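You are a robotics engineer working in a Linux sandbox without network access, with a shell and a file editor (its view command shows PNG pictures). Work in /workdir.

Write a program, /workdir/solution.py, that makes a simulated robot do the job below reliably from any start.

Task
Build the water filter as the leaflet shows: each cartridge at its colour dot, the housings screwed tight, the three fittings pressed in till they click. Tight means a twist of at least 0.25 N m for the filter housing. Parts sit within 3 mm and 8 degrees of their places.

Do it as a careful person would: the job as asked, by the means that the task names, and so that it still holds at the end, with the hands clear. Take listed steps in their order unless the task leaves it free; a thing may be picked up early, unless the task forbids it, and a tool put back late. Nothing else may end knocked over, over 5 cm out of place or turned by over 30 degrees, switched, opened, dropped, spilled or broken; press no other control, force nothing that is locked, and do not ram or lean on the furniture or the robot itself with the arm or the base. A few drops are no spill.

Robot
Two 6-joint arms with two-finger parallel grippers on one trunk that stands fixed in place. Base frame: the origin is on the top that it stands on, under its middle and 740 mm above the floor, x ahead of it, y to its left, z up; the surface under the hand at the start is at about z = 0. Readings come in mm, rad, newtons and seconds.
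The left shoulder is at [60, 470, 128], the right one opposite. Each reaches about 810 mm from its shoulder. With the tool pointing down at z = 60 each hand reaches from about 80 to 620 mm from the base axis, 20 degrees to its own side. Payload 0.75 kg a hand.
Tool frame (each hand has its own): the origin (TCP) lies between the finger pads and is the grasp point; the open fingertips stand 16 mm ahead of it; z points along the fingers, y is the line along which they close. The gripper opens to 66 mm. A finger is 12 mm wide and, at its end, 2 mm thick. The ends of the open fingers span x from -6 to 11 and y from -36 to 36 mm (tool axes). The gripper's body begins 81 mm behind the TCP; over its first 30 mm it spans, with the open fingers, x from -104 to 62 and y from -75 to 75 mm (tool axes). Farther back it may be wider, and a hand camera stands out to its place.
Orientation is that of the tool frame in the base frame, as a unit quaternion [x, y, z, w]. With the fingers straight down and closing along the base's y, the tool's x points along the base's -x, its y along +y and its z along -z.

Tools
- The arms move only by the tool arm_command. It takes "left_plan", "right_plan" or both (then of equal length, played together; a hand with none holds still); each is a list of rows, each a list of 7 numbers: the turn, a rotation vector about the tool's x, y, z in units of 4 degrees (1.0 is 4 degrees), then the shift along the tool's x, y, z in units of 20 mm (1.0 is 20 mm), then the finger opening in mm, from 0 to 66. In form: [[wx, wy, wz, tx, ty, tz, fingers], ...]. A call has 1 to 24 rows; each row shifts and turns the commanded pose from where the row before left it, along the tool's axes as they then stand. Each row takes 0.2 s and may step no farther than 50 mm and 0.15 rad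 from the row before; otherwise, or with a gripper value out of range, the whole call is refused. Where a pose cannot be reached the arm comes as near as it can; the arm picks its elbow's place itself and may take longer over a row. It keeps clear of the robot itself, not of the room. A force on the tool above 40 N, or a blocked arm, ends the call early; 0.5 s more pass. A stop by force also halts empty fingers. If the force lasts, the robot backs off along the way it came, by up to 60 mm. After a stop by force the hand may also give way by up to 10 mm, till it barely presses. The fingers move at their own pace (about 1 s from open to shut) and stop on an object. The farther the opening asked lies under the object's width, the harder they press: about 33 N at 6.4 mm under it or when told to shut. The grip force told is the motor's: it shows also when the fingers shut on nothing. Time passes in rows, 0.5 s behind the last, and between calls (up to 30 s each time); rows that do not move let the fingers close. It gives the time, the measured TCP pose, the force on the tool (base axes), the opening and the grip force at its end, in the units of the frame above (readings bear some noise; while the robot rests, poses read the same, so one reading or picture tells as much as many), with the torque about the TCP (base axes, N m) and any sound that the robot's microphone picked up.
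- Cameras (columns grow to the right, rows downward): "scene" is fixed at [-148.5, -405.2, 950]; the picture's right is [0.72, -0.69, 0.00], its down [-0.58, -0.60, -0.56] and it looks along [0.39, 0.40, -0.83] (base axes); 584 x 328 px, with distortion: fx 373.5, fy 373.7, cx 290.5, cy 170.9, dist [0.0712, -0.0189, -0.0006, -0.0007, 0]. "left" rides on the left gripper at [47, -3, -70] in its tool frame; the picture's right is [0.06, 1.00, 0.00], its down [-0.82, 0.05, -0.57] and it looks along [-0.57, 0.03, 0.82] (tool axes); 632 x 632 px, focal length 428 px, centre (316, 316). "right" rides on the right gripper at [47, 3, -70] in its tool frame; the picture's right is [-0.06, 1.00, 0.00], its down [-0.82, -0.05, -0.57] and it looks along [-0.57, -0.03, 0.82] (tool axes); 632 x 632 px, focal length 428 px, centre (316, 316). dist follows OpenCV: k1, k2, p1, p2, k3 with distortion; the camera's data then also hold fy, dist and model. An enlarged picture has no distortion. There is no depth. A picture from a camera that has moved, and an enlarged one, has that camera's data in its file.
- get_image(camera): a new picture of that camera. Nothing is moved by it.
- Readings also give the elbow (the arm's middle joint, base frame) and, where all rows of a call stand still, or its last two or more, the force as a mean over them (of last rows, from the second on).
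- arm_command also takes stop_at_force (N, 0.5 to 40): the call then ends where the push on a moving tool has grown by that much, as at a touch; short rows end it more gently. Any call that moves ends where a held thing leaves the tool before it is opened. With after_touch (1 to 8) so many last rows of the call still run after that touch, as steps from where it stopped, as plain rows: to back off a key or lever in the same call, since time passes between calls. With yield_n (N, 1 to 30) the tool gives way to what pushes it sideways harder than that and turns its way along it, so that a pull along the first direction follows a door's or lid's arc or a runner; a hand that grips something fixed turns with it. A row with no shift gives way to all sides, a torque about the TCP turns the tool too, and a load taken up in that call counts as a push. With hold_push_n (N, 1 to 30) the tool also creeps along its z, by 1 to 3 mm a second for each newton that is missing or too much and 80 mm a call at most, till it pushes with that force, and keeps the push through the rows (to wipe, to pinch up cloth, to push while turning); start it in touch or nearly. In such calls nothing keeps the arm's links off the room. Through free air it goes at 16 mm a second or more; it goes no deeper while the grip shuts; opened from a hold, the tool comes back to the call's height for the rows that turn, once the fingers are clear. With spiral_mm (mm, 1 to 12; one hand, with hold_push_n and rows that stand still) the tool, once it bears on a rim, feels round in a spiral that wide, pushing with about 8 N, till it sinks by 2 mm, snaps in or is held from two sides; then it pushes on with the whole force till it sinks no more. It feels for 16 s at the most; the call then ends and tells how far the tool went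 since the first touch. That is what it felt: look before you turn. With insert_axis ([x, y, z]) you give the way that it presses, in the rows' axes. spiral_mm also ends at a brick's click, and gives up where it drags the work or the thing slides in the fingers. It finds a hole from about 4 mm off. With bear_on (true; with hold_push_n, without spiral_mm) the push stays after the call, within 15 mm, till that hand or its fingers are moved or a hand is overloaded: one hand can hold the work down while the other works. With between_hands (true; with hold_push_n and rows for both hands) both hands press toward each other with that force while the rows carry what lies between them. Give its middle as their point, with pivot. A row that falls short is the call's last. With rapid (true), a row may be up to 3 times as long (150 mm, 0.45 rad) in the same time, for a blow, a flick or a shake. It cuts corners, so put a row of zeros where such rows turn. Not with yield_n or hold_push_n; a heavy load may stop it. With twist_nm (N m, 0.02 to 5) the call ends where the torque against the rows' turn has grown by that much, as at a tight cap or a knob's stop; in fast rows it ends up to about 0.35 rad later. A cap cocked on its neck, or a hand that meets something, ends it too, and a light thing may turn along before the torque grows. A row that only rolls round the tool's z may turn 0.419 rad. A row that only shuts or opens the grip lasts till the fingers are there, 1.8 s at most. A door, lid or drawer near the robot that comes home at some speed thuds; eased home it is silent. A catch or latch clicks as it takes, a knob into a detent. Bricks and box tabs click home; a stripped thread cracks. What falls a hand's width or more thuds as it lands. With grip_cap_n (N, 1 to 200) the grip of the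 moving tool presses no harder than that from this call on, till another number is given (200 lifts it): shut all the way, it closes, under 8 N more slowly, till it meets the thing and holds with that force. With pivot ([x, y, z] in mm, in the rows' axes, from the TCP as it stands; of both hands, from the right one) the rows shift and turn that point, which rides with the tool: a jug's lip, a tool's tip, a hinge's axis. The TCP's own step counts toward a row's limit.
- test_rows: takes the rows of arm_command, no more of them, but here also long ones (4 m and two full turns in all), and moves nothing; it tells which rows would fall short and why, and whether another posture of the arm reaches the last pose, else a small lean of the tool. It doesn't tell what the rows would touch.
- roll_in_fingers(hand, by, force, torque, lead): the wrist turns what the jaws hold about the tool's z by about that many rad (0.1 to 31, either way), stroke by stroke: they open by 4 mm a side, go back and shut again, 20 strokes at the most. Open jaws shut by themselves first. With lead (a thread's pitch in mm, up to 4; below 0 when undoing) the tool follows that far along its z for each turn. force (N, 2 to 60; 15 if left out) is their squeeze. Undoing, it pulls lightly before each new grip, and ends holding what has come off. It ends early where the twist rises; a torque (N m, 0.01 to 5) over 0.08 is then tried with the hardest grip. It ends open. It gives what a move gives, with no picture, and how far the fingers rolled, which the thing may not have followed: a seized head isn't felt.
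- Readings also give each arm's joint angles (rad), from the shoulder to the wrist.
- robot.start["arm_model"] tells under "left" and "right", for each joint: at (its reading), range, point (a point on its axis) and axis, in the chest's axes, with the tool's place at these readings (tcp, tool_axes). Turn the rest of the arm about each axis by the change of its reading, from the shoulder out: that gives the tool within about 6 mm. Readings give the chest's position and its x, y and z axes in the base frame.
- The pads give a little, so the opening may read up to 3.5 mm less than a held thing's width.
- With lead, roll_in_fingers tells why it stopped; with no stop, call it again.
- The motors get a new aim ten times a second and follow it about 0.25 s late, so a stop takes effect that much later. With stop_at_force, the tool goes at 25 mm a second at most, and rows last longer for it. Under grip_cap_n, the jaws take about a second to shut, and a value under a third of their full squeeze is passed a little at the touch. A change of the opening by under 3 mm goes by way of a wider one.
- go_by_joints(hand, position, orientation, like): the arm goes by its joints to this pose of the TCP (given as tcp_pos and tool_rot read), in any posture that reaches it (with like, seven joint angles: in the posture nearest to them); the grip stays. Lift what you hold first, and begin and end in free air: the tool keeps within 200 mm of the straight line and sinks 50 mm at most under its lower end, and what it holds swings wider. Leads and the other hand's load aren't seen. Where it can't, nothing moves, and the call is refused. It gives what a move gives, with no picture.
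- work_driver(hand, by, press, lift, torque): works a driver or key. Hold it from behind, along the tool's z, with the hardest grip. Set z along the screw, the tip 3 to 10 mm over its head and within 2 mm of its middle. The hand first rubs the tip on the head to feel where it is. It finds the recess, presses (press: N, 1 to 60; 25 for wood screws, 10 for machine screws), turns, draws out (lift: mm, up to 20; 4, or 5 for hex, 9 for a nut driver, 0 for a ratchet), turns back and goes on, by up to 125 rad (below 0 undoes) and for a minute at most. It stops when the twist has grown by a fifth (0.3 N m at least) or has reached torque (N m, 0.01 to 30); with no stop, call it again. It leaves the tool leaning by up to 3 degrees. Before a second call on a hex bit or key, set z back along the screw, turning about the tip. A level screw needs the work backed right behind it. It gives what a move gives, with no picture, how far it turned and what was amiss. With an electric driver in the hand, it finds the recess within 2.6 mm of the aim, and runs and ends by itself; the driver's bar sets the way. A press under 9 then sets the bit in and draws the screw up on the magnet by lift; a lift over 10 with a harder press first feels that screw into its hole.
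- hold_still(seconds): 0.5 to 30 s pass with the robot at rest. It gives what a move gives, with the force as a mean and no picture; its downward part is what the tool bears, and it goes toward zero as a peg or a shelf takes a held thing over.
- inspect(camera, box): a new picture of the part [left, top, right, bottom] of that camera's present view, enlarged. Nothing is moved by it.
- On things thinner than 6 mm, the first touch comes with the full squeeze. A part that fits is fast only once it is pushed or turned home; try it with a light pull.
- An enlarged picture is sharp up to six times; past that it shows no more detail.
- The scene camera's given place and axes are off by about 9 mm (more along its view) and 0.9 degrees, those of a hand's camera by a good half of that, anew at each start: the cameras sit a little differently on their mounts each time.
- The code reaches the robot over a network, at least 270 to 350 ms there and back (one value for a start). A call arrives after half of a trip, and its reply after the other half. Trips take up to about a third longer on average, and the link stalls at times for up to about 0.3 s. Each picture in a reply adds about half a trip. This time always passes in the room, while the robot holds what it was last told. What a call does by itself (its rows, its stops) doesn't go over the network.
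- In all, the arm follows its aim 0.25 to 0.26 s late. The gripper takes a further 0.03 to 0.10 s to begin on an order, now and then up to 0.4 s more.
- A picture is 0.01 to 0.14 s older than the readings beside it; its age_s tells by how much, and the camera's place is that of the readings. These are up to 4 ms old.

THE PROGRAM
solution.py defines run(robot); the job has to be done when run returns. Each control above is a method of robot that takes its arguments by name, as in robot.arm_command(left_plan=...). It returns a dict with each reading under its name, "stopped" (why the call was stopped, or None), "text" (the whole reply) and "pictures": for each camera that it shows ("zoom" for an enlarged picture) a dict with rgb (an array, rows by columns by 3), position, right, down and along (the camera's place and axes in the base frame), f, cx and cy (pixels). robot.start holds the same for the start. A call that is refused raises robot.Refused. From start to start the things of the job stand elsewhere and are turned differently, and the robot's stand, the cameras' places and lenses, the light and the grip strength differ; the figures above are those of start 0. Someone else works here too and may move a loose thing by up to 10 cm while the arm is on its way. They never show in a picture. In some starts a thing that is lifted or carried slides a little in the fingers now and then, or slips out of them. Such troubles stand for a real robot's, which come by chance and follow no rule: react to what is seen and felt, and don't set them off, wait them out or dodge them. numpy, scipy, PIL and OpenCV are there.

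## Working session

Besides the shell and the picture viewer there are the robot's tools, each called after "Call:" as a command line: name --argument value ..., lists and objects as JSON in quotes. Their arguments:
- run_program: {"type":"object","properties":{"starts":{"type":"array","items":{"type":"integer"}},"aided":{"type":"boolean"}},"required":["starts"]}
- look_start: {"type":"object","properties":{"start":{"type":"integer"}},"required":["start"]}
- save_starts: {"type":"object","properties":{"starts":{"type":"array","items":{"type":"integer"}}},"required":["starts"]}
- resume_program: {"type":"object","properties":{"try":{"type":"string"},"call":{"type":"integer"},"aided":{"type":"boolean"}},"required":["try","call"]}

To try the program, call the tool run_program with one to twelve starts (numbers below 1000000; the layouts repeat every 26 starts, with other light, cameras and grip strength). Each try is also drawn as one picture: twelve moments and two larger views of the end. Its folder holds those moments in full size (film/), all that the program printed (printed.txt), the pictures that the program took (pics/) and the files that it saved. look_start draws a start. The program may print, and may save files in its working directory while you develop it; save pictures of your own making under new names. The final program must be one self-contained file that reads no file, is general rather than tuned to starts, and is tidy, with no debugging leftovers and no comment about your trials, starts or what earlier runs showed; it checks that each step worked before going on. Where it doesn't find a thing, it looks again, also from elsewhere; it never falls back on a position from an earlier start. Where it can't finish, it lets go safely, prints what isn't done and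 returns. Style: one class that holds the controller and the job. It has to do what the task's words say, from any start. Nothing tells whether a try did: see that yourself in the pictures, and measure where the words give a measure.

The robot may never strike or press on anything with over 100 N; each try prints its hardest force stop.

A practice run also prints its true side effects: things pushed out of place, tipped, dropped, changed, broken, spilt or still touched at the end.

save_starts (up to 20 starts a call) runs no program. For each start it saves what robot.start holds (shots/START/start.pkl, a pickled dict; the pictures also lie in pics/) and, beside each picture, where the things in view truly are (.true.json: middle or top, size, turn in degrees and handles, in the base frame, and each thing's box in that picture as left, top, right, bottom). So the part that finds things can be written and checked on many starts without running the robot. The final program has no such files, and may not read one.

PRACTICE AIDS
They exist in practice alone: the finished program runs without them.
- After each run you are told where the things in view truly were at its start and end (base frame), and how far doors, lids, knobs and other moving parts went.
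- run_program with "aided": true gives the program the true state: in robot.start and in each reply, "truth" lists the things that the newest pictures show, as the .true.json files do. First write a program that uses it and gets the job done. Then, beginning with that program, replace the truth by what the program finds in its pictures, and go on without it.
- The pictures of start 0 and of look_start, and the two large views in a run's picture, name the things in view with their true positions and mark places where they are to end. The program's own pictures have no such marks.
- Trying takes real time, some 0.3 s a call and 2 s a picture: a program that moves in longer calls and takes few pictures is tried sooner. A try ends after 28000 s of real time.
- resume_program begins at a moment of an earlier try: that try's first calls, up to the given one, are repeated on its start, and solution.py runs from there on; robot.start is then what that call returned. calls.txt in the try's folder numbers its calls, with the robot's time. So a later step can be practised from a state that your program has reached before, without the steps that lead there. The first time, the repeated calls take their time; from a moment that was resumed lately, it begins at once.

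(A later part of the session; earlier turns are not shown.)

```bash
cd /workdir/runs; for r in 040_*; do echo "== $r"; grep -h "robot:" $r/events.txt | grep -v "torque grew" | sed -E 's/^\[([0-9]+)\] +robot:/\1/' | cut -c1-130 | tr '\n' ';'; echo; grep -h "examined \(elbow\|stopper\|spout\)" $r/events.txt | tr -s ' ' | tr '\n' ';'; echo; done
```

```text
== 040_start125
653 heard: snap;688 heard: snap;755 heard: snap;
[661] examined elbow [ 0.15 -0.39 0.32 0.6 -0.76 0.66] 0.67 0.49;[695] examined stopper [-0.05 -0.04 -0. 0.04 -0.13 -0.15] 0.78 0.79;[762] examined spout [-0.04 -0.03 0.16 -0.14 -0.03 -0.08] 0.65 0.66;
== 040_start126
256 stopped in row 12 (left hand): the held thing left the tool; the commanded pose is now the measured one;522 stopped in row 12 (right hand): the held thing left the tool; the commanded pose is now the measured one;680 heard: snap;717 heard: snap;762 heard: snap;
[687] examined elbow [ 0.36 -0.26 0.37 0.02 -0.22 0.4 ] 0.75 0.61;[724] examined stopper [ 0.15 -0.14 -0. 0.08 0.19 -0.18] 0.78 0.81;[772] examined spout [-0.13 0.07 0.82 -0.18 0.41 -0.51] 0.68 0.65;
== 040_start127
680 heard: snap;725 heard: snap;776 heard: snap;
[688] examined elbow [ 0.12 0.73 5.72 -0.44 -0.4 -1.07] 0.71 0.65;[692] examined elbow [-0.14 0.23 5.02 0.72 -0.26 -1.26] 0.78 0.77;[733] examined stopper [-0.13 -0.01 0. 0.07 -0.07 -0.14] 0.71 0.74;[783] examined spout [-0.2 0.12 0.47 0.2 -0.12 -0.14] 0.61 0.62;
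== 040_start128
647 heard: snap;685 heard: snap;743 heard: snap;
[656] examined elbow [-0.39 -0.02 -2.35 0.13 -0.32 -0.13] 0.69 0.59;[693] examined stopper [-0.35 -0.22 0. 0.16 -0.07 -0.32] 0.71 0.71;[751] examined spout [-0.38 -0.02 -1.39 0.4 -0.44 -0.67] 0.61 0.61;
== 040_start129
816 heard: snap;853 heard: snap;884 heard: thud | stopped in row 12 (right hand): the held thing left the tool; the commanded pose is now the measured one;936 heard: snap;
[824] examined elbow [ 0.19 -0.13 3.44 0.16 0.16 -0.39] 0.80 0.81;[860] examined stopper [ 0.28 -0.37 0. -0.3 -0.82 -0.88] 0.71 0.74;[944] examined spout [-0.15 0.09 5.24 -0.52 -0.08 -0.21] 0.68 0.67;[948] examined spout [-0.14 -0.05 4.18 0.03 -0.4 -1.05] 0.65 0.67;
== 040_start131
1 head pan, tilt: [-0.099, 0.963];2 head pan, tilt: [-0.099, 0.963];3 head pan, tilt: [-0.099, 0.963];4 head pan, tilt: [-0.099, 0.963];5 head pan, tilt: [-0.099, 0.963];7 head pan, tilt: [-0.099, 0.963];8 head pan, tilt: [-0.099, 0.963];10 head pan, tilt: [-0.099, 0.963];11 head pan, tilt: [-0.099, 0.963];13 head pan, tilt: [-0.099, 0.963];15 head pan, tilt: [-0.099, 0.963];17 head pan, tilt: [-0.099, 0.963];19 head pan, tilt: [-0.099, 0.963];21 head pan, tilt: [-0.099, 0.963];22 head pan, tilt: [-0.099, 0.963];24 head pan, tilt: [-0.099, 0.963];25 head pan, tilt: [-0.099, 0.963];26 head pan, tilt: [-0.099, 0.963];28 head pan, tilt: [-0.099, 0.963];29 head pan, tilt: [-0.099, 0.963];31 head pan, tilt: [-0.099, 0.963];33 head pan, tilt: [-0.099, 0.963];35 head pan, tilt: [-0.099, 0.963];36 head pan, tilt: [-0.099, 0.963];38 head pan, tilt: [-0.099, 0.963];40 head pan, tilt: [-0.099, 0.963];42 head pan, tilt: [-0.099, 0.963];44 head pan, tilt: [-0.099, 0.963];46 head pan, tilt: [-0.099, 0.963];47 head pan, tilt: [-0.099, 0.963];49 head pan, tilt: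 [-0.099, 0.963];51 head pan, tilt: [-0.099, 0.963];53 head pan, tilt: [-0.099, 0.963];55 head pan, tilt: [-0.099, 0.963];56 head pan, tilt: [-0.099, 0.963];58 head pan, tilt: [-0.099, 0.963];60 head pan, tilt: [-0.099, 0.963];62 head pan, tilt: [-0.099, 0.963];64 head pan, tilt: [-0.099, 0.963];65 head pan, tilt: [-0.099, 0.963];66 head pan, tilt: [-0.099, 0.963];67 head pan, tilt: [-0.099, 0.963];69 head pan, tilt: [-0.099, 0.963];71 head pan, tilt: [-0.099, 0.963];72 head pan, tilt: [-0.099, 0.963];74 head pan, tilt: [-0.099, 0.963];76 head pan, tilt: [-0.099, 0.963];78 head pan, tilt: [-0.099, 0.963];80 head pan, tilt: [-0.099, 0.963];81 head pan, tilt: [-0.099, 0.963];82 head pan, tilt: [-0.099, 0.963];84 head pan, tilt: [-0.099, 0.963];85 head pan, tilt: [-0.099, 0.963];86 head pan, tilt: [-0.099, 0.963];88 head pan, tilt: [-0.099, 0.963];90 head pan, tilt: [-0.099, 0.963];91 head pan, tilt: [-0.099, 0.963];93 head pan, tilt: [-0.099, 0.963];95 head pan, tilt: [-0.099, 0.963];96 head pan, tilt: [-0.099, 0.963];97 head pan, tilt: [-0.099, 0.963];99 head pan, tilt: [-0.099, 0.963];100 head pan, tilt: [-0.099, 0.963];101 head pan, tilt: [-0.099, 0.963];102 head pan, tilt: [-0.099, 0.963];103 head pan, tilt: [-0.099, 0.963];105 head pan, tilt: [-0.099, 0.963];106 head pan, tilt: [-0.099, 0.963];107 head pan, tilt: [-0.099, 0.963];108 head pan, tilt: [-0.099, 0.963];109 head pan, tilt: [-0.099, 0.963];111 head pan, tilt: [-0.099, 0.963];113 head pan, tilt: [-0.099, 0.963];115 head pan, tilt: [-0.099, 0.963];116 head pan, tilt: [-0.099, 0.963];117 head pan, tilt: [-0.099, 0.963];118 head pan, tilt: [-0.099, 0.963];119 head pan, tilt: [-0.099, 0.963];120 head pan, tilt: [-0.099, 0.963];122 head pan, tilt: [-0.099, 0.963];124 head pan, tilt: [-0.099, 0.963];125 head pan, tilt: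 [-0.099, 0.963];126 head pan, tilt: [-0.099, 0.963];127 head pan, tilt: [-0.099, 0.963];129 head pan, tilt: [-0.099, 0.963];131 head pan, tilt: [-0.099, 0.963];132 head pan, tilt: [-0.099, 0.963];133 head pan, tilt: [-0.099, 0.963];135 head pan, tilt: [-0.099, 0.963];136 head pan, tilt: [-0.099, 0.963];137 head pan, tilt: [-0.099, 0.963];138 head pan, tilt: [-0.099, 0.963];139 head pan, tilt: [-0.099, 0.963];141 head pan, tilt: [-0.099, 0.963];142 head pan, tilt: [-0.099, 0.963];143 head pan, tilt: [-0.099, 0.963];144 head pan, tilt: [-0.099, 0.963];145 head pan, tilt: [-0.099, 0.963];147 head pan, tilt: [-0.099, 0.963];149 head pan, tilt: [-0.099, 0.963];151 head pan, tilt: [-0.099, 0.963];152 head pan, tilt: [-0.099, 0.963];153 head pan, tilt: [-0.099, 0.963];155 head pan, tilt: [-0.099, 0.963];156 head pan, tilt: [-0.099, 0.963];158 head pan, tilt: [-0.099, 0.963];159 head pan, tilt: [-0.099, 0.963];161 head pan, tilt: [-0.099, 0.963];163 head pan, tilt: [-0.099, 0.963];164 head pan, tilt: [-0.099, 0.963];166 head pan, tilt: [-0.099, 0.963];167 head pan, tilt: [-0.099, 0.963];168 head pan, tilt: [-0.099, 0.963];169 head pan, tilt: [-0.099, 0.963];170 head pan, tilt: [-0.099, 0.963];171 head pan, tilt: [-0.099, 0.963];172 head pan, tilt: [-0.099, 0.963];173 head pan, tilt: [-0.099, 0.963];175 head pan, tilt: [-0.099, 0.963];176 head pan, tilt: [-0.099, 0.963];178 head pan, tilt: [-0.099, 0.963];180 head pan, tilt: [-0.099, 0.963];182 head pan, tilt: [-0.099, 0.963];183 head pan, tilt: [-0.099, 0.963];184 head pan, tilt: [-0.099, 0.963];186 head pan, tilt: [-0.099, 0.963];188 head pan, tilt: [-0.099, 0.963];189 head pan, tilt: [-0.099, 0.963];191 head pan, tilt: [-0.099, 0.963];193 head pan, tilt: [-0.099, 0.963];194 head pan, tilt: [-0.099, 0.963];195 head pan, tilt: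 [-0.099, 0.963];197 head pan, tilt: [-0.099, 0.963];198 head pan, tilt: [-0.099, 0.963];199 head pan, tilt: [-0.099, 0.963];200 head pan, tilt: [-0.099, 0.963];201 head pan, tilt: [-0.099, 0.963];202 head pan, tilt: [-0.099, 0.963];203 head pan, tilt: [-0.099, 0.963];204 head pan, tilt: [-0.099, 0.963];206 head pan, tilt: [-0.099, 0.963];207 head pan, tilt: [-0.099, 0.963];208 head pan, tilt: [-0.099, 0.963];209 head pan, tilt: [-0.099, 0.963];211 head pan, tilt: [-0.099, 0.963];213 head pan, tilt: [-0.099, 0.963];215 head pan, tilt: [-0.099, 0.963];217 head pan, tilt: [-0.099, 0.963];218 head pan, tilt: [-0.099, 0.963];219 head pan, tilt: [-0.099, 0.963];220 head pan, tilt: [-0.099, 0.963];221 head pan, tilt: [-0.099, 0.963];223 head pan, tilt: [-0.099, 0.963];225 head pan, tilt: [-0.099, 0.963];226 head pan, tilt: [-0.099, 0.963];227 head pan, tilt: [-0.099, 0.963];228 head pan, tilt: [-0.099, 0.963];229 head pan, tilt: [-0.099, 0.963];231 head pan, tilt: [-0.099, 0.963];233 head pan, tilt: [-0.099, 0.963];234 head pan, tilt: [-0.099, 0.963];236 head pan, tilt: [-0.099, 0.963];237 head pan, tilt: [-0.099, 0.963];238 head pan, tilt: [-0.099, 0.963];239 head pan, tilt: [-0.099, 0.963];240 head pan, tilt: [-0.099, 0.963];241 head pan, tilt: [-0.099, 0.963];242 head pan, tilt: [-0.099, 0.963];244 head pan, tilt: [-0.099, 0.963];245 head pan, tilt: [-0.099, 0.963];246 head pan, tilt: [-0.099, 0.963];247 head pan, tilt: [-0.099, 0.963];248 head pan, tilt: [-0.099, 0.963];250 head pan, tilt: [-0.099, 0.963];252 head pan, tilt: [-0.099, 0.963];254 head pan, tilt: [-0.099, 0.963];256 head pan, tilt: [-0.099, 0.963];257 head pan, tilt: [-0.099, 0.963];258 head pan, tilt: [-0.099, 0.963];260 head pan, tilt: [-0.099, 0.963];262 head pan, tilt: [-0.099, 0.963];263 head pan, tilt: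 [-0.099, 0.963];264 head pan, tilt: [-0.099, 0.963];266 head pan, tilt: [-0.099, 0.963];268 head pan, tilt: [-0.099, 0.963];269 head pan, tilt: [-0.099, 0.963];271 head pan, tilt: [-0.099, 0.963];272 head pan, tilt: [-0.099, 0.963];273 head pan, tilt: [-0.099, 0.963];274 head pan, tilt: [-0.099, 0.963];275 head pan, tilt: [-0.099, 0.963];276 head pan, tilt: [-0.099, 0.963];278 head pan, tilt: [-0.099, 0.963];279 head pan, tilt: [-0.099, 0.963];281 head pan, tilt: [-0.099, 0.963];283 head pan, tilt: [-0.099, 0.963];285 head pan, tilt: [-0.099, 0.963];287 head pan, tilt: [-0.099, 0.963];288 head pan, tilt: [-0.099, 0.963];289 head pan, tilt: [-0.099, 0.963];291 head pan, tilt: [-0.099, 0.963];293 head pan, tilt: [-0.099, 0.963];294 head pan, tilt: [-0.099, 0.963];295 head pan, tilt: [-0.099, 0.963];296 head pan, tilt: [-0.099, 0.963];298 head pan, tilt: [-0.099, 0.963];300 head pan, tilt: [-0.099, 0.963];301 head pan, tilt: [-0.099, 0.963];303 head pan, tilt: [-0.099, 0.963];304 head pan, tilt: [-0.099, 0.963];305 head pan, tilt: [-0.099, 0.963];306 head pan, tilt: [-0.099, 0.963];307 head pan, tilt: [-0.099, 0.963];308 head pan, tilt: [-0.099, 0.963];309 head pan, tilt: [-0.099, 0.963];310 head pan, tilt: [-0.099, 0.963];312 head pan, tilt: [-0.099, 0.963];313 head pan, tilt: [-0.099, 0.963];314 head pan, tilt: [-0.099, 0.963];315 head pan, tilt: [-0.099, 0.963];317 head pan, tilt: [-0.099, 0.963];319 head pan, tilt: [-0.099, 0.963];321 head pan, tilt: [-0.099, 0.963];322 head pan, tilt: [-0.099, 0.963];323 head pan, tilt: [-0.099, 0.963];325 head pan, tilt: [-0.099, 0.963];327 head pan, tilt: [-0.099, 0.963];329 head pan, tilt: [-0.099, 0.963];330 head pan, tilt: [-0.099, 0.963];331 head pan, tilt: [-0.099, 0.963];333 head pan, tilt: [-0.099, 0.963];335 head pan, tilt: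 [-0.099, 0.963];336 head pan, tilt: [-0.099, 0.963];338 head pan, tilt: [-0.099, 0.963];339 head pan, tilt: [-0.099, 0.963];340 head pan, tilt: [-0.099, 0.963];341 head pan, tilt: [-0.099, 0.963];342 head pan, tilt: [-0.099, 0.963];343 head pan, tilt: [-0.099, 0.963];344 head pan, tilt: [-0.099, 0.963];345 head pan, tilt: [-0.099, 0.963];346 head pan, tilt: [-0.099, 0.963];347 head pan, tilt: [-0.099, 0.963];348 head pan, tilt: [-0.099, 0.963];349 head pan, tilt: [-0.099, 0.963];351 head pan, tilt: [-0.099, 0.963];352 head pan, tilt: [-0.099, 0.963];353 head pan, tilt: [-0.099, 0.963];354 head pan, tilt: [-0.099, 0.963];355 head pan, tilt: [-0.099, 0.963];356 head pan, tilt: [-0.099, 0.963];357 head pan, tilt: [-0.099, 0.963];358 head pan, tilt: [-0.099, 0.963];359 head pan, tilt: [-0.099, 0.963];360 head pan, tilt: [-0.099, 0.963];361 head pan, tilt: [-0.099, 0.963];363 head pan, tilt: [-0.099, 0.963];364 head pan, tilt: [-0.099, 0.963];365 head pan, tilt: [-0.099, 0.963];366 head pan, tilt: [-0.099, 0.963];367 head pan, tilt: [-0.099, 0.963];368 head pan, tilt: [-0.099, 0.963];369 head pan, tilt: [-0.099, 0.963];370 head pan, tilt: [-0.099, 0.963];371 head pan, tilt: [-0.099, 0.963];372 head pan, tilt: [-0.099, 0.963];373 head pan, tilt: [-0.099, 0.963];374 head pan, tilt: [-0.099, 0.963];375 head pan, tilt: [-0.099, 0.963];377 head pan, tilt: [-0.099, 0.963];378 head pan, tilt: [-0.099, 0.963];379 head pan, tilt: [-0.099, 0.963];380 head pan, tilt: [-0.099, 0.963];381 head pan, tilt: [-0.099, 0.963];382 head pan, tilt: [-0.099, 0.963];383 head pan, tilt: [-0.099, 0.963];384 head pan, tilt: [-0.099, 0.963];385 head pan, tilt: [-0.099, 0.963];386 head pan, tilt: [-0.099, 0.963];387 head pan, tilt: [-0.099, 0.963];388 head pan, tilt: [-0.099, 0.963];389 head pan, tilt: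 [-0.099, 0.963];390 head pan, tilt: [-0.099, 0.963];392 head pan, tilt: [-0.099, 0.963];393 head pan, tilt: [-0.099, 0.963];394 head pan, tilt: [-0.099, 0.963];395 head pan, tilt: [-0.099, 0.963];396 head pan, tilt: [-0.099, 0.963];397 head pan, tilt: [-0.099, 0.963];398 head pan, tilt: [-0.099, 0.963];399 head pan, tilt: [-0.099, 0.963];400 head pan, tilt: [-0.099, 0.963];402 head pan, tilt: [-0.099, 0.963];403 head pan, tilt: [-0.099, 0.963];404 head pan, tilt: [-0.099, 0.963];405 head pan, tilt: [-0.099, 0.963];406 head pan, tilt: [-0.099, 0.963];407 head pan, tilt: [-0.099, 0.963];408 head pan, tilt: [-0.099, 0.963];409 head pan, tilt: [-0.099, 0.963];411 head pan, tilt: [-0.099, 0.963];413 head pan, tilt: [-0.099, 0.963];414 head pan, tilt: [-0.099, 0.963];416 head pan, tilt: [-0.099, 0.963];418 head pan, tilt: [-0.099, 0.963];419 head pan, tilt: [-0.099, 0.963];421 head pan, tilt: [-0.099, 0.963];422 head pan, tilt: [-0.099, 0.963];423 head pan, tilt: [-0.099, 0.963];424 head pan, tilt: [-0.099, 0.963];425 head pan, tilt: [-0.099, 0.963];426 head pan, tilt: [-0.099, 0.963];427 head pan, tilt: [-0.099, 0.963];429 head pan, tilt: [-0.099, 0.963];430 head pan, tilt: [-0.099, 0.963];432 head pan, tilt: [-0.099, 0.963];434 head pan, tilt: [-0.099, 0.963];436 head pan, tilt: [-0.099, 0.963];437 head pan, tilt: [-0.099, 0.963];439 head pan, tilt: [-0.099, 0.963];441 head pan, tilt: [-0.099, 0.963];443 head pan, tilt: [-0.099, 0.963];444 head pan, tilt: [-0.099, 0.963];445 head pan, tilt: [-0.099, 0.963];446 head pan, tilt: [-0.099, 0.963];447 head pan, tilt: [-0.099, 0.963];448 head pan, tilt: [-0.099, 0.963];450 head pan, tilt: [-0.099, 0.963];452 head pan, tilt: [-0.099, 0.963];453 head pan, tilt: [-0.099, 0.963];455 head pan, tilt: [-0.099, 0.963];456 head pan, tilt: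 [-0.099, 0.963];457 head pan, tilt: [-0.099, 0.963];458 head pan, tilt: [-0.099, 0.963];459 head pan, tilt: [-0.099, 0.963];460 head pan, tilt: [-0.099, 0.963];461 head pan, tilt: [-0.099, 0.963];462 head pan, tilt: [-0.099, 0.963];463 head pan, tilt: [-0.099, 0.963];464 head pan, tilt: [-0.099, 0.963];466 head pan, tilt: [-0.099, 0.963];467 head pan, tilt: [-0.099, 0.963];468 head pan, tilt: [-0.099, 0.963];469 head pan, tilt: [-0.099, 0.963];470 head pan, tilt: [-0.099, 0.963];471 head pan, tilt: [-0.099, 0.963];472 head pan, tilt: [-0.099, 0.963];473 head pan, tilt: [-0.099, 0.963];474 head pan, tilt: [-0.099, 0.963];475 head pan, tilt: [-0.099, 0.963];476 head pan, tilt: [-0.099, 0.963];478 head pan, tilt: [-0.099, 0.963];479 head pan, tilt: [-0.099, 0.963];480 head pan, tilt: [-0.099, 0.963];481 head pan, tilt: [-0.099, 0.963];482 head pan, tilt: [-0.099, 0.963];483 head pan, tilt: [-0.099, 0.963];484 head pan, tilt: [-0.099, 0.963];485 head pan, tilt: [-0.099, 0.963];486 head pan, tilt: [-0.099, 0.963];487 head pan, tilt: [-0.099, 0.963];488 head pan, tilt: [-0.099, 0.963];490 head pan, tilt: [-0.099, 0.963];491 head pan, tilt: [-0.099, 0.963];492 head pan, tilt: [-0.099, 0.963];493 head pan, tilt: [-0.099, 0.963];494 head pan, tilt: [-0.099, 0.963];495 head pan, tilt: [-0.099, 0.963];496 head pan, tilt: [-0.099, 0.963];497 head pan, tilt: [-0.099, 0.963];498 head pan, tilt: [-0.099, 0.963];499 head pan, tilt: [-0.099, 0.963];500 head pan, tilt: [-0.099, 0.963];502 head pan, tilt: [-0.099, 0.963];503 head pan, tilt: [-0.099, 0.963];504 head pan, tilt: [-0.099, 0.963];505 head pan, tilt: [-0.099, 0.963];506 head pan, tilt: [-0.099, 0.963];507 head pan, tilt: [-0.099, 0.963];508 head pan, tilt: [-0.099, 0.963];509 head pan, tilt: [-0.099, 0.963];510 head pan, tilt: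 [-0.099, 0.963];511 head pan, tilt: [-0.099, 0.963];512 head pan, tilt: [-0.099, 0.963];513 head pan, tilt: [-0.099, 0.963];515 head pan, tilt: [-0.099, 0.963];516 head pan, tilt: [-0.099, 0.963];517 head pan, tilt: [-0.099, 0.963];518 head pan, tilt: [-0.099, 0.963];519 head pan, tilt: [-0.099, 0.963];520 head pan, tilt: [-0.099, 0.963];521 head pan, tilt: [-0.099, 0.963];522 head pan, tilt: [-0.099, 0.963];523 head pan, tilt: [-0.099, 0.963];524 head pan, tilt: [-0.099, 0.963];525 head pan, tilt: [-0.099, 0.963];526 head pan, tilt: [-0.099, 0.963];527 head pan, tilt: [-0.099, 0.963];528 head pan, tilt: [-0.099, 0.963];530 head pan, tilt: [-0.099, 0.963];531 head pan, tilt: [-0.099, 0.963];532 head pan, tilt: [-0.099, 0.963];533 head pan, tilt: [-0.099, 0.963];534 head pan, tilt: [-0.099, 0.963];535 head pan, tilt: [-0.099, 0.963];536 head pan, tilt: [-0.099, 0.963];537 head pan, tilt: [-0.099, 0.963];538 head pan, tilt: [-0.099, 0.963];539 head pan, tilt: [-0.099, 0.963];540 head pan, tilt: [-0.099, 0.963];541 head pan, tilt: [-0.099, 0.963];543 head pan, tilt: [-0.099, 0.963];544 head pan, tilt: [-0.099, 0.963];545 head pan, tilt: [-0.099, 0.963];546 head pan, tilt: [-0.099, 0.963];547 head pan, tilt: [-0.099, 0.963];548 head pan, tilt: [-0.099, 0.963];549 head pan, tilt: [-0.099, 0.963];550 head pan, tilt: [-0.099, 0.963];552 head pan, tilt: [-0.099, 0.963];553 head pan, tilt: [-0.099, 0.963];554 head pan, tilt: [-0.099, 0.963];555 head pan, tilt: [-0.099, 0.963];556 head pan, tilt: [-0.099, 0.963];557 head pan, tilt: [-0.099, 0.963];558 head pan, tilt: [-0.099, 0.963];559 head pan, tilt: [-0.099, 0.963];560 head pan, tilt: [-0.099, 0.963];561 head pan, tilt: [-0.099, 0.963];562 head pan, tilt: [-0.099, 0.963];564 head pan, tilt: [-0.099, 0.963];566 head pan, tilt: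 [-0.099, 0.963];567 head pan, tilt: [-0.099, 0.963];568 head pan, tilt: [-0.099, 0.963];569 head pan, tilt: [-0.099, 0.963];571 head pan, tilt: [-0.099, 0.963];572 head pan, tilt: [-0.099, 0.963];574 head pan, tilt: [-0.099, 0.963];575 head pan, tilt: [-0.099, 0.963];576 head pan, tilt: [-0.099, 0.963];578 head pan, tilt: [-0.099, 0.963];579 head pan, tilt: [-0.099, 0.963];580 head pan, tilt: [-0.099, 0.963];581 head pan, tilt: [-0.099, 0.963];582 head pan, tilt: [-0.099, 0.963];583 head pan, tilt: [-0.099, 0.963];585 head pan, tilt: [-0.099, 0.963];586 head pan, tilt: [-0.099, 0.963];587 head pan, tilt: [-0.099, 0.963];589 head pan, tilt: [-0.099, 0.963];591 head pan, tilt: [-0.099, 0.963];593 head pan, tilt: [-0.099, 0.963];594 head pan, tilt: [-0.099, 0.963];596 head pan, tilt: [-0.099, 0.963];597 head pan, tilt: [-0.099, 0.963];598 head pan, tilt: [-0.099, 0.963];600 head pan, tilt: [-0.099, 0.963];602 head pan, tilt: [-0.099, 0.963];604 head pan, tilt: [-0.099, 0.963];605 head pan, tilt: [-0.099, 0.963];606 head pan, tilt: [-0.099, 0.963];607 head pan, tilt: [-0.099, 0.963];608 head pan, tilt: [-0.099, 0.963];610 head pan, tilt: [-0.099, 0.963];612 head pan, tilt: [-0.099, 0.963];613 head pan, tilt: [-0.099, 0.963];615 head pan, tilt: [-0.099, 0.963];616 head pan, tilt: [-0.099, 0.963];617 head pan, tilt: [-0.099, 0.963];618 head pan, tilt: [-0.099, 0.963];619 head pan, tilt: [-0.099, 0.963];620 head pan, tilt: [-0.099, 0.963];621 head pan, tilt: [-0.099, 0.963];622 head pan, tilt: [-0.099, 0.963];623 head pan, tilt: [-0.099, 0.963];624 head pan, tilt: [-0.099, 0.963];625 head pan, tilt: [-0.099, 0.963];626 head pan, tilt: [-0.099, 0.963];627 head pan, tilt: [-0.099, 0.963];629 head pan, tilt: [-0.099, 0.963];630 head pan, tilt: [-0.099, 0.963];631 head pan, tilt: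 [-0.099, 0.963];632 head pan, tilt: [-0.099, 0.963];633 head pan, tilt: [-0.099, 0.963];634 head pan, tilt: [-0.099, 0.963];635 head pan, tilt: [-0.099, 0.963];636 head pan, tilt: [-0.099, 0.963];637 head pan, tilt: [-0.099, 0.963];638 head pan, tilt: [-0.099, 0.963];639 head pan, tilt: [-0.099, 0.963];640 head pan, tilt: [-0.099, 0.963];641 head pan, tilt: [-0.099, 0.963];642 head pan, tilt: [-0.099, 0.963];644 head pan, tilt: [-0.099, 0.963];645 head pan, tilt: [-0.099, 0.963];646 head pan, tilt: [-0.099, 0.963];647 head pan, tilt: [-0.099, 0.963];648 head pan, tilt: [-0.099, 0.963];649 head pan, tilt: [-0.099, 0.963];650 head pan, tilt: [-0.099, 0.963];651 head pan, tilt: [-0.099, 0.963];652 head pan, tilt: [-0.099, 0.963];653 head pan, tilt: [-0.099, 0.963];654 head pan, tilt: [-0.099, 0.963];655 head pan, tilt: [-0.099, 0.963];656 head pan, tilt: [-0.099, 0.963];658 head pan, tilt: [-0.099, 0.963];659 head pan, tilt: [-0.099, 0.963];660 head pan, tilt: [-0.099, 0.963];661 head pan, tilt: [-0.099, 0.963];662 head pan, tilt: [-0.099, 0.963];663 head pan, tilt: [-0.099, 0.963];664 head pan, tilt: [-0.099, 0.963];665 head pan, tilt: [-0.099, 0.963];666 head pan, tilt: [-0.099, 0.963];667 head pan, tilt: [-0.099, 0.963];668 head pan, tilt: [-0.099, 0.963];669 head pan, tilt: [-0.099, 0.963];670 head pan, tilt: [-0.099, 0.963];671 head pan, tilt: [-0.099, 0.963];673 head pan, tilt: [-0.099, 0.963];674 head pan, tilt: [-0.099, 0.963];675 head pan, tilt: [-0.099, 0.963];676 head pan, tilt: [-0.099, 0.963];677 head pan, tilt: [-0.099, 0.963];678 head pan, tilt: [-0.099, 0.963];679 head pan, tilt: [-0.099, 0.963];680 head pan, tilt: [-0.099, 0.963];681 head pan, tilt: [-0.099, 0.963];682 head pan, tilt: [-0.099, 0.963];683 head pan, tilt: [-0.099, 0.963];684 head pan, tilt: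 [-0.099, 0.963];686 head pan, tilt: [-0.099, 0.963];687 head pan, tilt: [-0.099, 0.963];688 head pan, tilt: [-0.099, 0.963];689 head pan, tilt: [-0.099, 0.963];690 head pan, tilt: [-0.099, 0.963];691 head pan, tilt: [-0.099, 0.963];693 head pan, tilt: [-0.099, 0.963];694 head pan, tilt: [-0.099, 0.963];695 head pan, tilt: [-0.099, 0.963];696 head pan, tilt: [-0.099, 0.963];697 head pan, tilt: [-0.099, 0.963];698 head pan, tilt: [-0.099, 0.963];699 head pan, tilt: [-0.099, 0.963];700 head pan, tilt: [-0.099, 0.963];702 head pan, tilt: [-0.099, 0.963];703 head pan, tilt: [-0.099, 0.963];705 head pan, tilt: [-0.099, 0.963];706 head pan, tilt: [-0.099, 0.963];707 head pan, tilt: [-0.099, 0.963];708 head pan, tilt: [-0.099, 0.963];710 head pan, tilt: [-0.099, 0.963];712 head pan, tilt: [-0.099, 0.963];713 head pan, tilt: [-0.099, 0.963];715 head pan, tilt: [-0.099, 0.963];716 head pan, tilt: [-0.099, 0.963];717 head pan, tilt: [-0.099, 0.963];718 head pan, tilt: [-0.099, 0.963];719 head pan, tilt: [-0.099, 0.963];720 head pan, tilt: [-0.099, 0.963];721 head pan, tilt: [-0.099, 0.963];723 head pan, tilt: [-0.099, 0.963];725 head pan, tilt: [-0.099, 0.963];726 head pan, tilt: [-0.099, 0.963];727 head pan, tilt: [-0.099, 0.963];728 head pan, tilt: [-0.099, 0.963];729 head pan, tilt: [-0.099, 0.963];730 head pan, tilt: [-0.099, 0.963];731 head pan, tilt: [-0.099, 0.963];732 head pan, tilt: [-0.099, 0.963];733 head pan, tilt: [-0.099, 0.963];735 head pan, tilt: [-0.099, 0.963];736 head pan, tilt: [-0.099, 0.963];737 head pan, tilt: [-0.099, 0.963];739 head pan, tilt: [-0.099, 0.963];741 head pan, tilt: [-0.099, 0.963];743 head pan, tilt: [-0.099, 0.963];744 head pan, tilt: [-0.099, 0.963];746 head pan, tilt: [-0.099, 0.963] | heard: snap;748 head pan, tilt: [-0.099, 0.963];749 head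 pan, tilt: [-0.099, 0.963];750 head pan, tilt: [-0.099, 0.963];751 head pan, tilt: [-0.099, 0.963];752 head pan, tilt: [-0.099, 0.963];754 head pan, tilt: [-0.099, 0.963];756 head pan, tilt: [-0.099, 0.963];757 head pan, tilt: [-0.099, 0.963];759 head pan, tilt: [-0.099, 0.963];761 head pan, tilt: [-0.099, 0.963];762 head pan, tilt: [-0.099, 0.963];764 head pan, tilt: [-0.099, 0.963];765 head pan, tilt: [-0.099, 0.963];766 head pan, tilt: [-0.099, 0.963];767 head pan, tilt: [-0.099, 0.963];768 head pan, tilt: [-0.099, 0.963];769 head pan, tilt: [-0.099, 0.963];770 head pan, tilt: [-0.099, 0.963];771 head pan, tilt: [-0.099, 0.963];772 head pan, tilt: [-0.099, 0.963];773 head pan, tilt: [-0.099, 0.963];774 head pan, tilt: [-0.099, 0.963];775 head pan, tilt: [-0.099, 0.963];776 head pan, tilt: [-0.099, 0.963];777 head pan, tilt: [-0.099, 0.963];778 head pan, tilt: [-0.099, 0.963];779 head pan, tilt: [-0.099, 0.963];781 head pan, tilt: [-0.099, 0.963];783 head pan, tilt: [-0.099, 0.963];784 head pan, tilt: [-0.099, 0.963];786 head pan, tilt: [-0.099, 0.963];787 head pan, tilt: [-0.099, 0.963];788 head pan, tilt: [-0.099, 0.963];789 head pan, tilt: [-0.099, 0.963];790 head pan, tilt: [-0.099, 0.963];791 head pan, tilt: [-0.099, 0.963];793 head pan, tilt: [-0.099, 0.963];794 head pan, tilt: [-0.099, 0.963];795 head pan, tilt: [-0.099, 0.963];796 head pan, tilt: [-0.099, 0.963];797 head pan, tilt: [-0.099, 0.963];799 head pan, tilt: [-0.099, 0.963];801 head pan, tilt: [-0.099, 0.963];803 head pan, tilt: [-0.099, 0.963];804 head pan, tilt: [-0.099, 0.963];806 head pan, tilt: [-0.099, 0.963] | heard: snap;808 head pan, tilt: [-0.099, 0.963];809 head pan, tilt: [-0.099, 0.963];810 head pan, tilt: [-0.099, 0.963];812 head pan, tilt: [-0.099, 0.963];814 head pan, tilt: [-0.099, 0.963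];815 head pan, tilt: [-0.099, 0.963];816 head pan, tilt: [-0.099, 0.963];817 head pan, tilt: [-0.099, 0.963];819 head pan, tilt: [-0.099, 0.963];821 head pan, tilt: [-0.099, 0.963];822 head pan, tilt: [-0.099, 0.963];824 head pan, tilt: [-0.099, 0.963];825 head pan, tilt: [-0.099, 0.963];826 head pan, tilt: [-0.099, 0.963];827 head pan, tilt: [-0.099, 0.963];828 head pan, tilt: [-0.099, 0.963];829 head pan, tilt: [-0.099, 0.963];831 head pan, tilt: [-0.099, 0.963];832 head pan, tilt: [-0.099, 0.963];834 head pan, tilt: [-0.099, 0.963];835 head pan, tilt: [-0.099, 0.963];836 head pan, tilt: [-0.099, 0.963];837 head pan, tilt: [-0.099, 0.963];838 head pan, tilt: [-0.099, 0.963];839 head pan, tilt: [-0.099, 0.963];840 head pan, tilt: [-0.099, 0.963];841 head pan, tilt: [-0.099, 0.963];842 head pan, tilt: [-0.099, 0.963];844 head pan, tilt: [-0.099, 0.963];845 head pan, tilt: [-0.099, 0.963];847 head pan, tilt: [-0.099, 0.963];849 head pan, tilt: [-0.099, 0.963];851 head pan, tilt: [-0.099, 0.963] | heard: snap;853 head pan, tilt: [-0.099, 0.963];854 head pan, tilt: [-0.099, 0.963];855 head pan, tilt: [-0.099, 0.963];857 head pan, tilt: [-0.099, 0.963];859 head pan, tilt: [-0.099, 0.963];860 head pan, tilt: [-0.099, 0.963];
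[755] examined elbow [ 0.09 -0.02 0.36 0.11 0.04 -0.1 ] 0.81 0.80;[813] examined stopper [ 0.01 -0.58 -0. 0.07 -0.32 -0.13] 0.70 0.69;[858] examined spout [-0.22 0.03 -3.98 0.13 -0.23 -0.61] 0.69 0.67;
== 040_start132
644 heard: snap;678 heard: snap;724 heard: snap;
[651] examined elbow [ 0.3 0.3 1.29 -0.32 0.14 -0.19] 0.72 0.62;[685] examined stopper [ 0.17 0.14 -0. 0.13 0.02 -0.31] 0.74 0.77;[732] examined spout [ 0.28 0.03 -0.03 -0.23 -0.04 0.29] 0.70 0.65;
== 040_start133
743 heard: snap;780 heard: snap;813 heard: snap;
[753] examined elbow [ 0.28 -0.03 -0.04 0.03 0. -0.34] 0.79 0.77;[787] examined stopper [ 0.23 -0.27 0. 0.19 -0.03 -0.4 ] 0.73 0.77;[821] examined spout [ 0.29 0.08 -0.27 -0.24 -0.08 -0.16] 0.61 0.56;
== 040_start134
624 heard: snap;685 heard: snap;732 heard: snap;
[633] examined elbow [ 0.12 0.15 0.77 -0.11 0.23 -0.28] 0.71 0.74;[692] examined stopper [-0.18 -0.17 0. 0.24 0.11 0.24] 0.70 0.69;[739] examined spout [ 0.18 0.19 -0.19 -0.16 -0.02 0.3 ] 0.62 0.52;
== 040_start135
691 heard: snap;734 heard: snap;788 heard: snap;
[699] examined elbow [ 0.34 0.16 2.9 -0.05 -0.26 -0.66] 0.76 0.77;[742] examined stopper [ 0.09 0.31 0. -0.27 0.01 0.13] 0.71 0.72;[795] examined spout [ 0.08 0.02 1.84 -0.88 0.45 -0.13] 0.57 0.58;
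== 040_start136
303 stopped in row 12 (right hand): the held thing left the tool; the commanded pose is now the measured one;745 heard: snap;782 heard: snap;839 heard: snap;
[753] examined elbow [ 0.43 -0.05 0.99 0.1 0.21 -0.11] 0.72 0.60;[790] examined stopper [ 0.18 -0.47 0. 0.07 0.12 -0.04] 0.76 0.78;[848] examined spout [-0.18 0.08 -1.28 0.35 -0.19 -0.61] 0.67 0.60;
== 040_start150
753 heard: snap;786 heard: snap;847 heard: snap;
[760] examined elbow [ 0.24 -0.04 -1.41 0.23 0.55 -0.13] 0.63 0.46;[793] examined stopper [ 0.17 0.21 0. 0.07 0.06 -0.39] 0.68 0.71;[854] examined spout [ 0.3 0. -0.45 -0.38 0.35 -0.3 ] 0.57 0.60;
```

View /workdir/runs/040_start126/film.png

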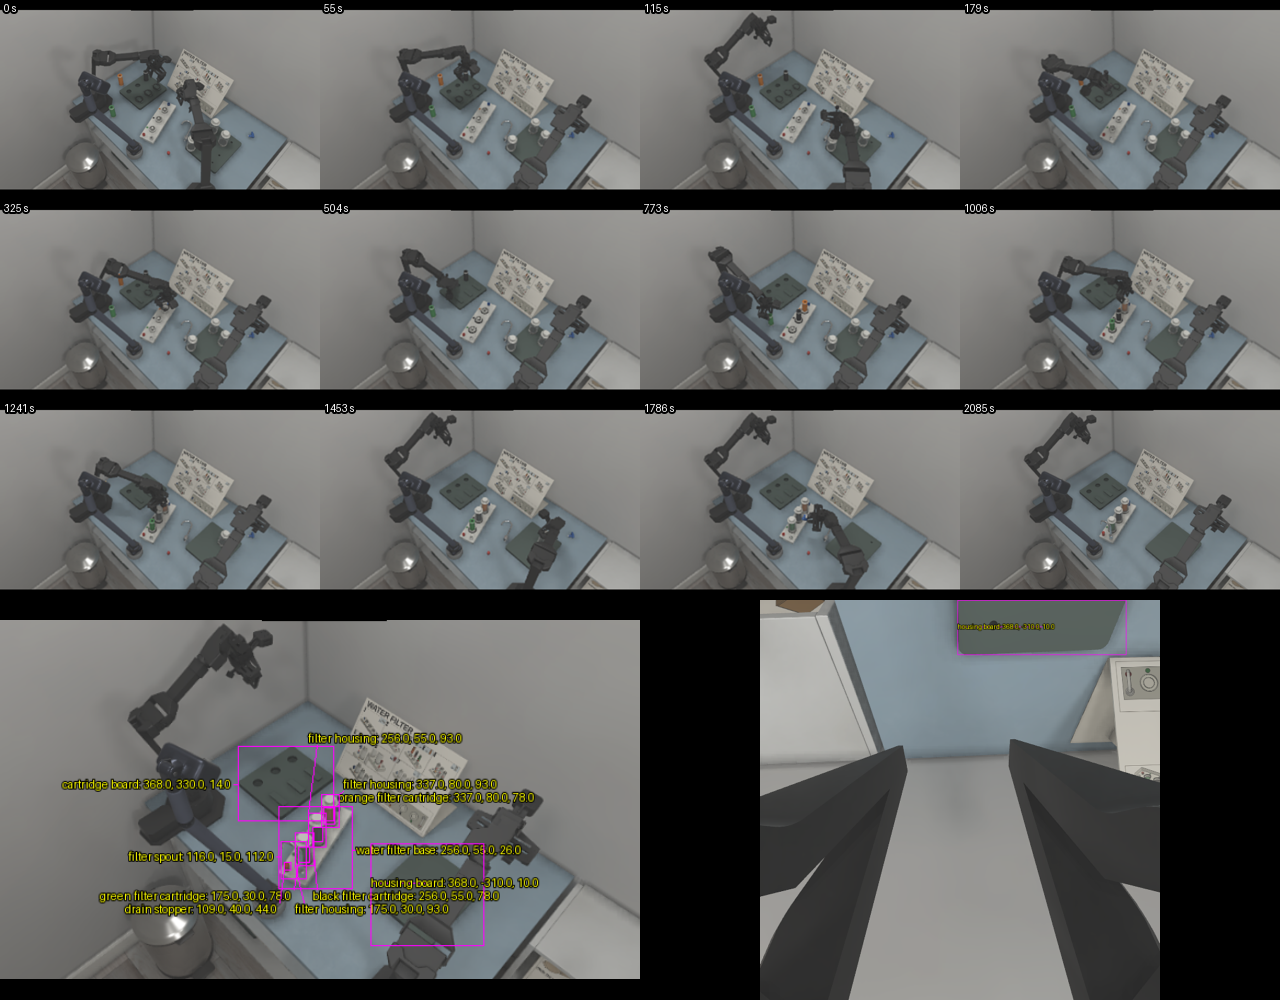

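```bash
cd /workdir/dev; W=170 ./ev 040_128 "head pan" | grep -B8 -A22 "no way to grip"; echo; W=170 ./ev 040_126 "head pan" | grep -B10 -A16 "fingers missed"
```

```text
[693] fit#327 stopper m0.71 t0.71 q0.64 n110 [-0.1 -0. -0.3] true-[4. 1.2 0.2]
[693] fit#328 stopper m0.71 t0.71 q0.64 n110 [-0.1 0.1 -0.4] true-[4. 1.1 0.3]
[693] examined stopper [-0.35 -0.22 0. 0.16 -0.07 -0.32] 0.71 0.71
[693] SNAP before spout
[701] fit#329 spout m0.76 t0.76 q0.74 n424 [-1.2 0.1 -3.2] true-[7.8 4. 5.1]
[701] fit#330 spout m0.76 t0.76 q0.74 n424 [-0. 0. -0.] true-[7.8 4. 5.1]
[701] fit#331 spout m0.76 t0.76 q0.74 n424 [-0. 0. -0.1] true-[7.8 4. 5.1]
[701] grips [0 0] [69, 0] [0 0] inf
[701] SETBACK there is no way to grip the spout
[701] SNAP setback
[706] fit#332 spout m0.65 t0.66 q0.57 n440 [-0.3 -0.1 -0.1] true-[8.1 4.2 5.2]
[706] fit#333 spout m0.65 t0.66 q0.56 n440 [-0. -0. -0.1] true-[8.1 4.2 5.2]
[706] fit#334 spout m0.66 t0.67 q0.58 n440 [0. -0. -0.3] true-[8.1 4.2 5.4]
[706] grips [0 1] [69, 0] [0 1] 65.19
[706] pick right 10 cost 5.19 18.21 lean 2.68 [0. 0. 45.]
[709] fit#335 spout m0.83 t0.84 q0.89 n121 [-0. -0.6 -0.3] true-[8.1 4.8 5.4]
[711] at grip [0.09 -0.02 0.27 -0.21 -0.14 0.38]
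[712] gap 9.10 of 10
[713] SNAP pass spout
[717] fit#336 spout m0.66 t0.69 q0.74 n50 [-0.2 -0.7 -0.] true-[4.4 4.5 0.4]
[717] fit#337 spout m0.65 t0.68 q0.73 n50 [-0.1 -0.8 0.] true-[4.3 4.6 0.4]
[717] hold [0. -0.31 0.07 0.05 -0.03 -0.87]
[720] fit#338 spout m0.70 t0.64 q0.55 n197 [0.1 3.4 0.2] true-[3.9 1.8 0.8]
[720] fit#339 spout m0.70 t0.64 q0.55 n196 [0.1 3.5 0.3] true-[4. 1.6 0.8]
[720] fit#340 spout m0.63 t0.58 q0.48 n191 [0.5 5. 0.1] true-[3.6 0.2 1.]
[720] fit#341 spout m0.70 t0.64 q0.55 n196 [0. 3.5 0.3] true-[4. 1.6 0.8]
[720] hold [-0.34 -1.79 0.16 0.31 -0.71 2.77]
[725] at grip [0.08 -0.2 0.02 -1.41 -0.51 -0.67]
[726] gap 24.70 of 26
[731] SNAP hover spout
[732] fit#342 spout m0.65 t0.59 q0.56 n103 [0.1 0.3 -1.3] true-[4.6 2.7 1.2]

[621] examined housing [-0.13 -0.05 0. 0.2 0.31 -0.02] 0.69 0.67
[621] SNAP before elbow
[629] fit#283 elbow m0.51 t0.61 q0.57 n164 [0.7 0.1 -1.5] true-[-0. -7.2 2.8]
[629] fit#284 elbow m0.55 t0.65 q0.63 n162 [0.1 0.1 -0.6] true-[-0.1 -7.3 3.4]
[629] fit#285 elbow m0.55 t0.65 q0.63 n162 [0.1 0.1 -0.6] true-[-0.1 -7.3 3.4]
[629] grips [0 17] [41, 5] [0 17] 62.00
[629] pick right 10 cost 3.10 18.45 lean 15.13 [0. 0. 45.]
[632] fit#286 elbow m0.79 t0.73 q0.72 n59 [-0.5 -0.1 -0.7] true-[0.5 -7.1 3.5]
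[636] at grip [-0.06 0.3 0.27 0.59 0.74 -0.57]
[637] gap 13.00 of 10
[639] SETBACK the fingers missed the elbow
[639] SNAP setback
[644] fit#287 elbow m0.53 t0.64 q0.59 n147 [1.7 0. 0.9] true-[0.8 -8.1 2.5]
[644] fit#288 elbow m0.63 t0.66 q0.63 n149 [0. -0.1 -0.5] true-[0.7 -8. 3.1]
[644] fit#289 elbow m0.62 t0.66 q0.63 n149 [0. 0. -0.] true-[0.7 -8. 3.1]
[644] grips [0 15] [41, 5] [0 15] 62.24
[644] pick right 10 cost 3.79 19.56 lean 16.47 [0. 0. 45.]
[647] fit#290 elbow m0.75 t0.74 q0.69 n77 [0.2 -0.2 -0.7] true-[0.5 -7.8 3.8]
[650] at grip [-0.11 0.13 0.37 0.91 0.61 -0.42]
[651] gap 8.30 of 10
[652] SNAP pass elbow
[655] fit#291 elbow m0.58 t0.64 q0.63 n64 [0. 2.5 -2.5] true-[4.8 -5.5 3.1]
[655] fit#292 elbow m0.68 t0.74 q0.67 n64 [0.5 0.6 -1.] true-[4.4 -3.6 1.6]
[655] hold [-14.5 1.64 4.37 0.18 -3.25 4.23]
[655] SNAP pass elbow
[658] fit#293 elbow m0.71 t0.76 q0.78 n64 [-0.1 0. 0.1] true-[3.9 -2.4 1.3]
[658] fit#294 elbow m0.72 t0.76 q0.78 n64 [-0.1 0. 0.1] true-[3.9 -2.4 1.3]
```

```bash
cd /workdir/dev; sed -n '171,340p' src/f_look.py
```

```text
        self.walls[:2], self.keep_out = self.table[1], []
        boards = [levelled(thing.pose) for thing in self.things if thing.kind is BOARD and thing.pose is not NOWHERE]
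        for seal in [thing for thing in self.things if thing.kind is SEAL]:
            for board in boards:
                spot = (inverse(board) @ seal.pose)[:3, 3] * (1, 1, 0)
                if (abs(spot) < BOARD.shape.high).all():
                    seal.pose = self.note(BAR, board @ moved(spot)).pose @ SEAL.rests[0]

    def views_of(self, arm, thing, count, distances, slant=0.7):
        """Views of where a thing is thought to be, from different sides."""
        points = apply(self.where(thing), RANDOM.permutation(thing.kind.points)[:20])
        choice = self.only_clear(arm, self.viewpoints(arm, points.mean(0), distances, slant, 3000)[:250])
        cameras = tool_pose(arm.build, choice) @ arm.build.mount
        eyes, framed = cameras[:, :3, 3], pixel(arm.view.free, project(arm.view, apply(inverse(cameras), points)))
        rays = np.linspace(points, eyes[:, None], 40)[3:-4]
        worth = 3 * (framed & (clearance(rays, self.bodies(arm, [thing], False), 5.0) > 3).all(0)).mean(1)
        worth = worth - norm((choice - arm.q) * JOINT_REACH, axis=1) / 1500 - norm(eyes - points.mean(0), axis=1) / 300
        chosen = []
        for _ in range(min(count, len(choice))):
            chosen.append(np.argmax(worth))
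            worth -= 1.5 * ramp(angle_between(eyes - points.mean(0), eyes[chosen[-1]] - points.mean(0)), 0.7, 0)
            worth -= norm((choice - choice[chosen[-1]]) * JOINT_REACH, axis=1) / 1000
        if not chosen and distances[1] < 500:
            return self.views_of(arm, thing, count, np.add(distances, 80), slant + 0.15)
        if not chosen:
            raise Setback(f"there is no place to look at the {thing.kind.name} from")
        return self.past_others(list(self.tour(arm, choice[chosen])), thing)

    def nearer(self, thing):
        """The arm on a thing's side of the table; the other is parked."""
        arm = self.left if self.where(thing)[1, 3] > 0 else self.right
        self.park(self.other(arm))
        return arm

    def neighbours(self, thing, within):
        """The other loose parts that lie within some distance of a thing, the nearest first."""
        others = [other for other in self.things if other.kind.name in PARTS and other is not thing
                  and other.seat is None and other.pose is not NOWHERE and not self.holder(other)]
        rooms = [clearance(apply(thing.pose, thing.kind.points), [(other.kind.solid, other.pose)], within).min()
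                 for other in others]
        return [others[k] for k in np.argsort(rooms) if rooms[k] < within]

    def confirm(self, thing):
        """Looks closely at where a loose thing is thought to be, and at its neighbours. Says whether it is there."""
        views = self.views_of(self.nearer(thing), thing, 2, (160, 260))
        spot = place(thing.pose, thing.kind.shape.middle)[:2]

        def refit(part):
            fit = fit_resting(self.past_others(views, part), part.kind, part.pose, askew=True)
            return Record(pose=fit.pose, merit=fit.merit * shown(views, part.kind, fit.pose))

        for other in self.neighbours(thing, 40.0):
            fit = refit(other)
            if fit.merit > 1.5 * LEAST_MERIT:
                other.pose = fit.pose
        fit = refit(thing)
        if fit.merit < 1.5 * LEAST_MERIT and self.discover(views, thing, spot - 70, spot + 70, LEAST_MERIT / 2):
            fit = max(fit, refit(thing), key=lambda fit: fit.merit)
        thing.pose = fit.pose
        return fit.merit > 1.25 * LEAST_MERIT

    def track_down(self, thing, views, low, high):
        """Looks closely at the likeliest places of a thing in some views, one by one. Says whether it was found."""
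        for _ in range(3):
            if not self.discover(views, thing, low, high, LEAST_MERIT / 2):
                break
            guess = thing.pose
            if self.confirm(thing):
                return True
            thing.not_at.append(guess)
        return False

    def locate(self, thing):
        """Finds a loose thing: where it was, else round there, else anywhere on the table."""
        if thing.pose is not NOWHERE:
            if self.confirm(thing):
                return
            views, spot = self.views_of(self.nearer(thing), thing, 3, (340, 450), 0.5), thing.pose[:2, 3]
            if self.track_down(thing, views, spot - 200, spot + 200):
                return
            thing.not_at = []
        thing.fallen = True
        if not self.track_down(thing, self.survey(self.left) + self.survey(self.right), *self.table):
            thing.pose, thing.not_at = NOWHERE, []
            raise Setback(f"the {thing.kind.name} is nowhere to be seen")

    def see_hold(self, arm, views):
        """Finds how the held part sits in the fingers. Says whether it showed well."""
        tool, views = self.tool(arm), self.past_others(views, arm.held)
        best, least = None, 0.42
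        for wider in (1, 2.5, 4, 4):
            spread = np.multiply((0.04, 0.1, 0.04, 2.5, 0.4 if views[0] is arm.view else 2, 2.5), wider)
            fit = fit_thing(views, arm.held.kind, tool @ arm.hold, tool @ moved(10 * Z), spread)
            best, least = fit if fit.match > least else best, max(least, fit.match + 0.05, 0.5)
            if wider > 1 and least > 0.63 and best.quality > 0.65:
                break
        if best:
            say('hold', twist(inverse(tool) @ best.pose @ inverse(arm.hold)) * [57, 57, 57, 1, 1, 1])
            arm.hold = inverse(tool) @ best.pose
        return bool(best)

    def see_base(self, views, spot):
        """Finds the base anew round one of its spots. Says whether it was there; None if too little is in view."""
        guess, views = levelled(self.base.pose), self.past_others(views, self.base)
        for wider, least in ((1, 20), (3, 90)):
            spread = (0.003, 0.003, 0.02 * wider, 3 * wider, 3 * wider, 1)
            fit = fit_thing(views, BASE, guess, guess @ moved(spot), spread)
            if fit.count < least:
                return None if fit.count < 50 else False
            if fit.match > 0.45:
                say('base', place(fit.pose, spot) - place(self.base.pose, spot))
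                self.base.pose = fit.pose if fit.count > 35 else self.base.pose
                return True
        return False

    def find_base(self, spot, arm):
        """Finds the base with an arm's camera where it was, else round there with that of an empty hand."""
        for distances in ((220, 340), (260, 400), (340, 460), (340, 460)):
            self.park(self.other(arm))
            views = self.views_of(arm, self.base, 1 if arm.held else 2, distances)
            if self.see_base(views, spot):
                return
            fits = [fit for view in views if (fit := self.sight_base(view))]
            if fits:
                self.base.pose = max(fits, key=lambda fit: fit.quality).pose
            arm = self.other(arm) if arm.held else arm
        raise Setback("the base is nowhere to be seen")

    def read_dots(self):
        """The colours of the dots at the three necks."""
        votes = np.zeros((len(NECKS), len(COLOURS)))
        for _ in range(4):
            arm = self.nearer(self.base)
            self.find_base(ORIGIN, arm)
            for k, neck in enumerate(NECKS):
                points = apply(self.base.pose, neck + DOT + box((-2, 0, 2), (-2, 0, 2), (0,)))
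                seen = in_sight(arm.view, points)
                colours = pixel(arm.view.image, project(arm.view, apply(inverse(arm.view.camera), points)))
                votes[k] += [(tint_match(colours, colour) * seen).mean() for colour in COLOURS]
            say('dots', votes.round(1).tolist())
            *_, second, best = sorted((votes[range(3), order].sum(), order)
                                      for order in itertools.permutations(range(3)))
            if best[0] > second[0] + 0.7:
                return [COLOURS[k] for k in best[1]]
        raise Setback("the colour dots cannot be read")

    def examine(self, thing):
        """Looks from two sides at a part that has been put in. Gives its twist from its seat; None if it's gone."""
        kind, spot = thing.kind, thing.seat[:3, 3]
        views = self.views_of(self.nearer(thing), thing, 2, (150, 260), 0.9)
        if not self.see_base(views, spot):
            self.find_base(spot, self.nearer(thing))
        views, T, yaw = self.past_others(views, thing), self.where(thing), 0.001 if kind.is_round else 0.1
        for _ in range(2):
            fits = [fit_thing(views, kind, T, T, (lean, lean, yaw, 1.5, 1.5, rise))
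                    for lean, rise in ((0.02, 1.5), (0.1, 6))]
            fit = fits[1] if fits[1].match > fits[0].match + 0.05 else fits[0]
            say('examined', kind.name, twist(inverse(self.where(thing)) @ fit.pose) * [57, 57, 57, 1, 1, 1], fit.match, fit.merit)
            if points_right(views, kind, fit.pose):
                return twist(inverse(self.where(thing)) @ fit.pose) if fit.match > 0.4 else None
            T = max(T @ spin(Z, round_angles(90)), key=lambda T: course_score(views, kind.shape, T, 3.0))
        return None
```

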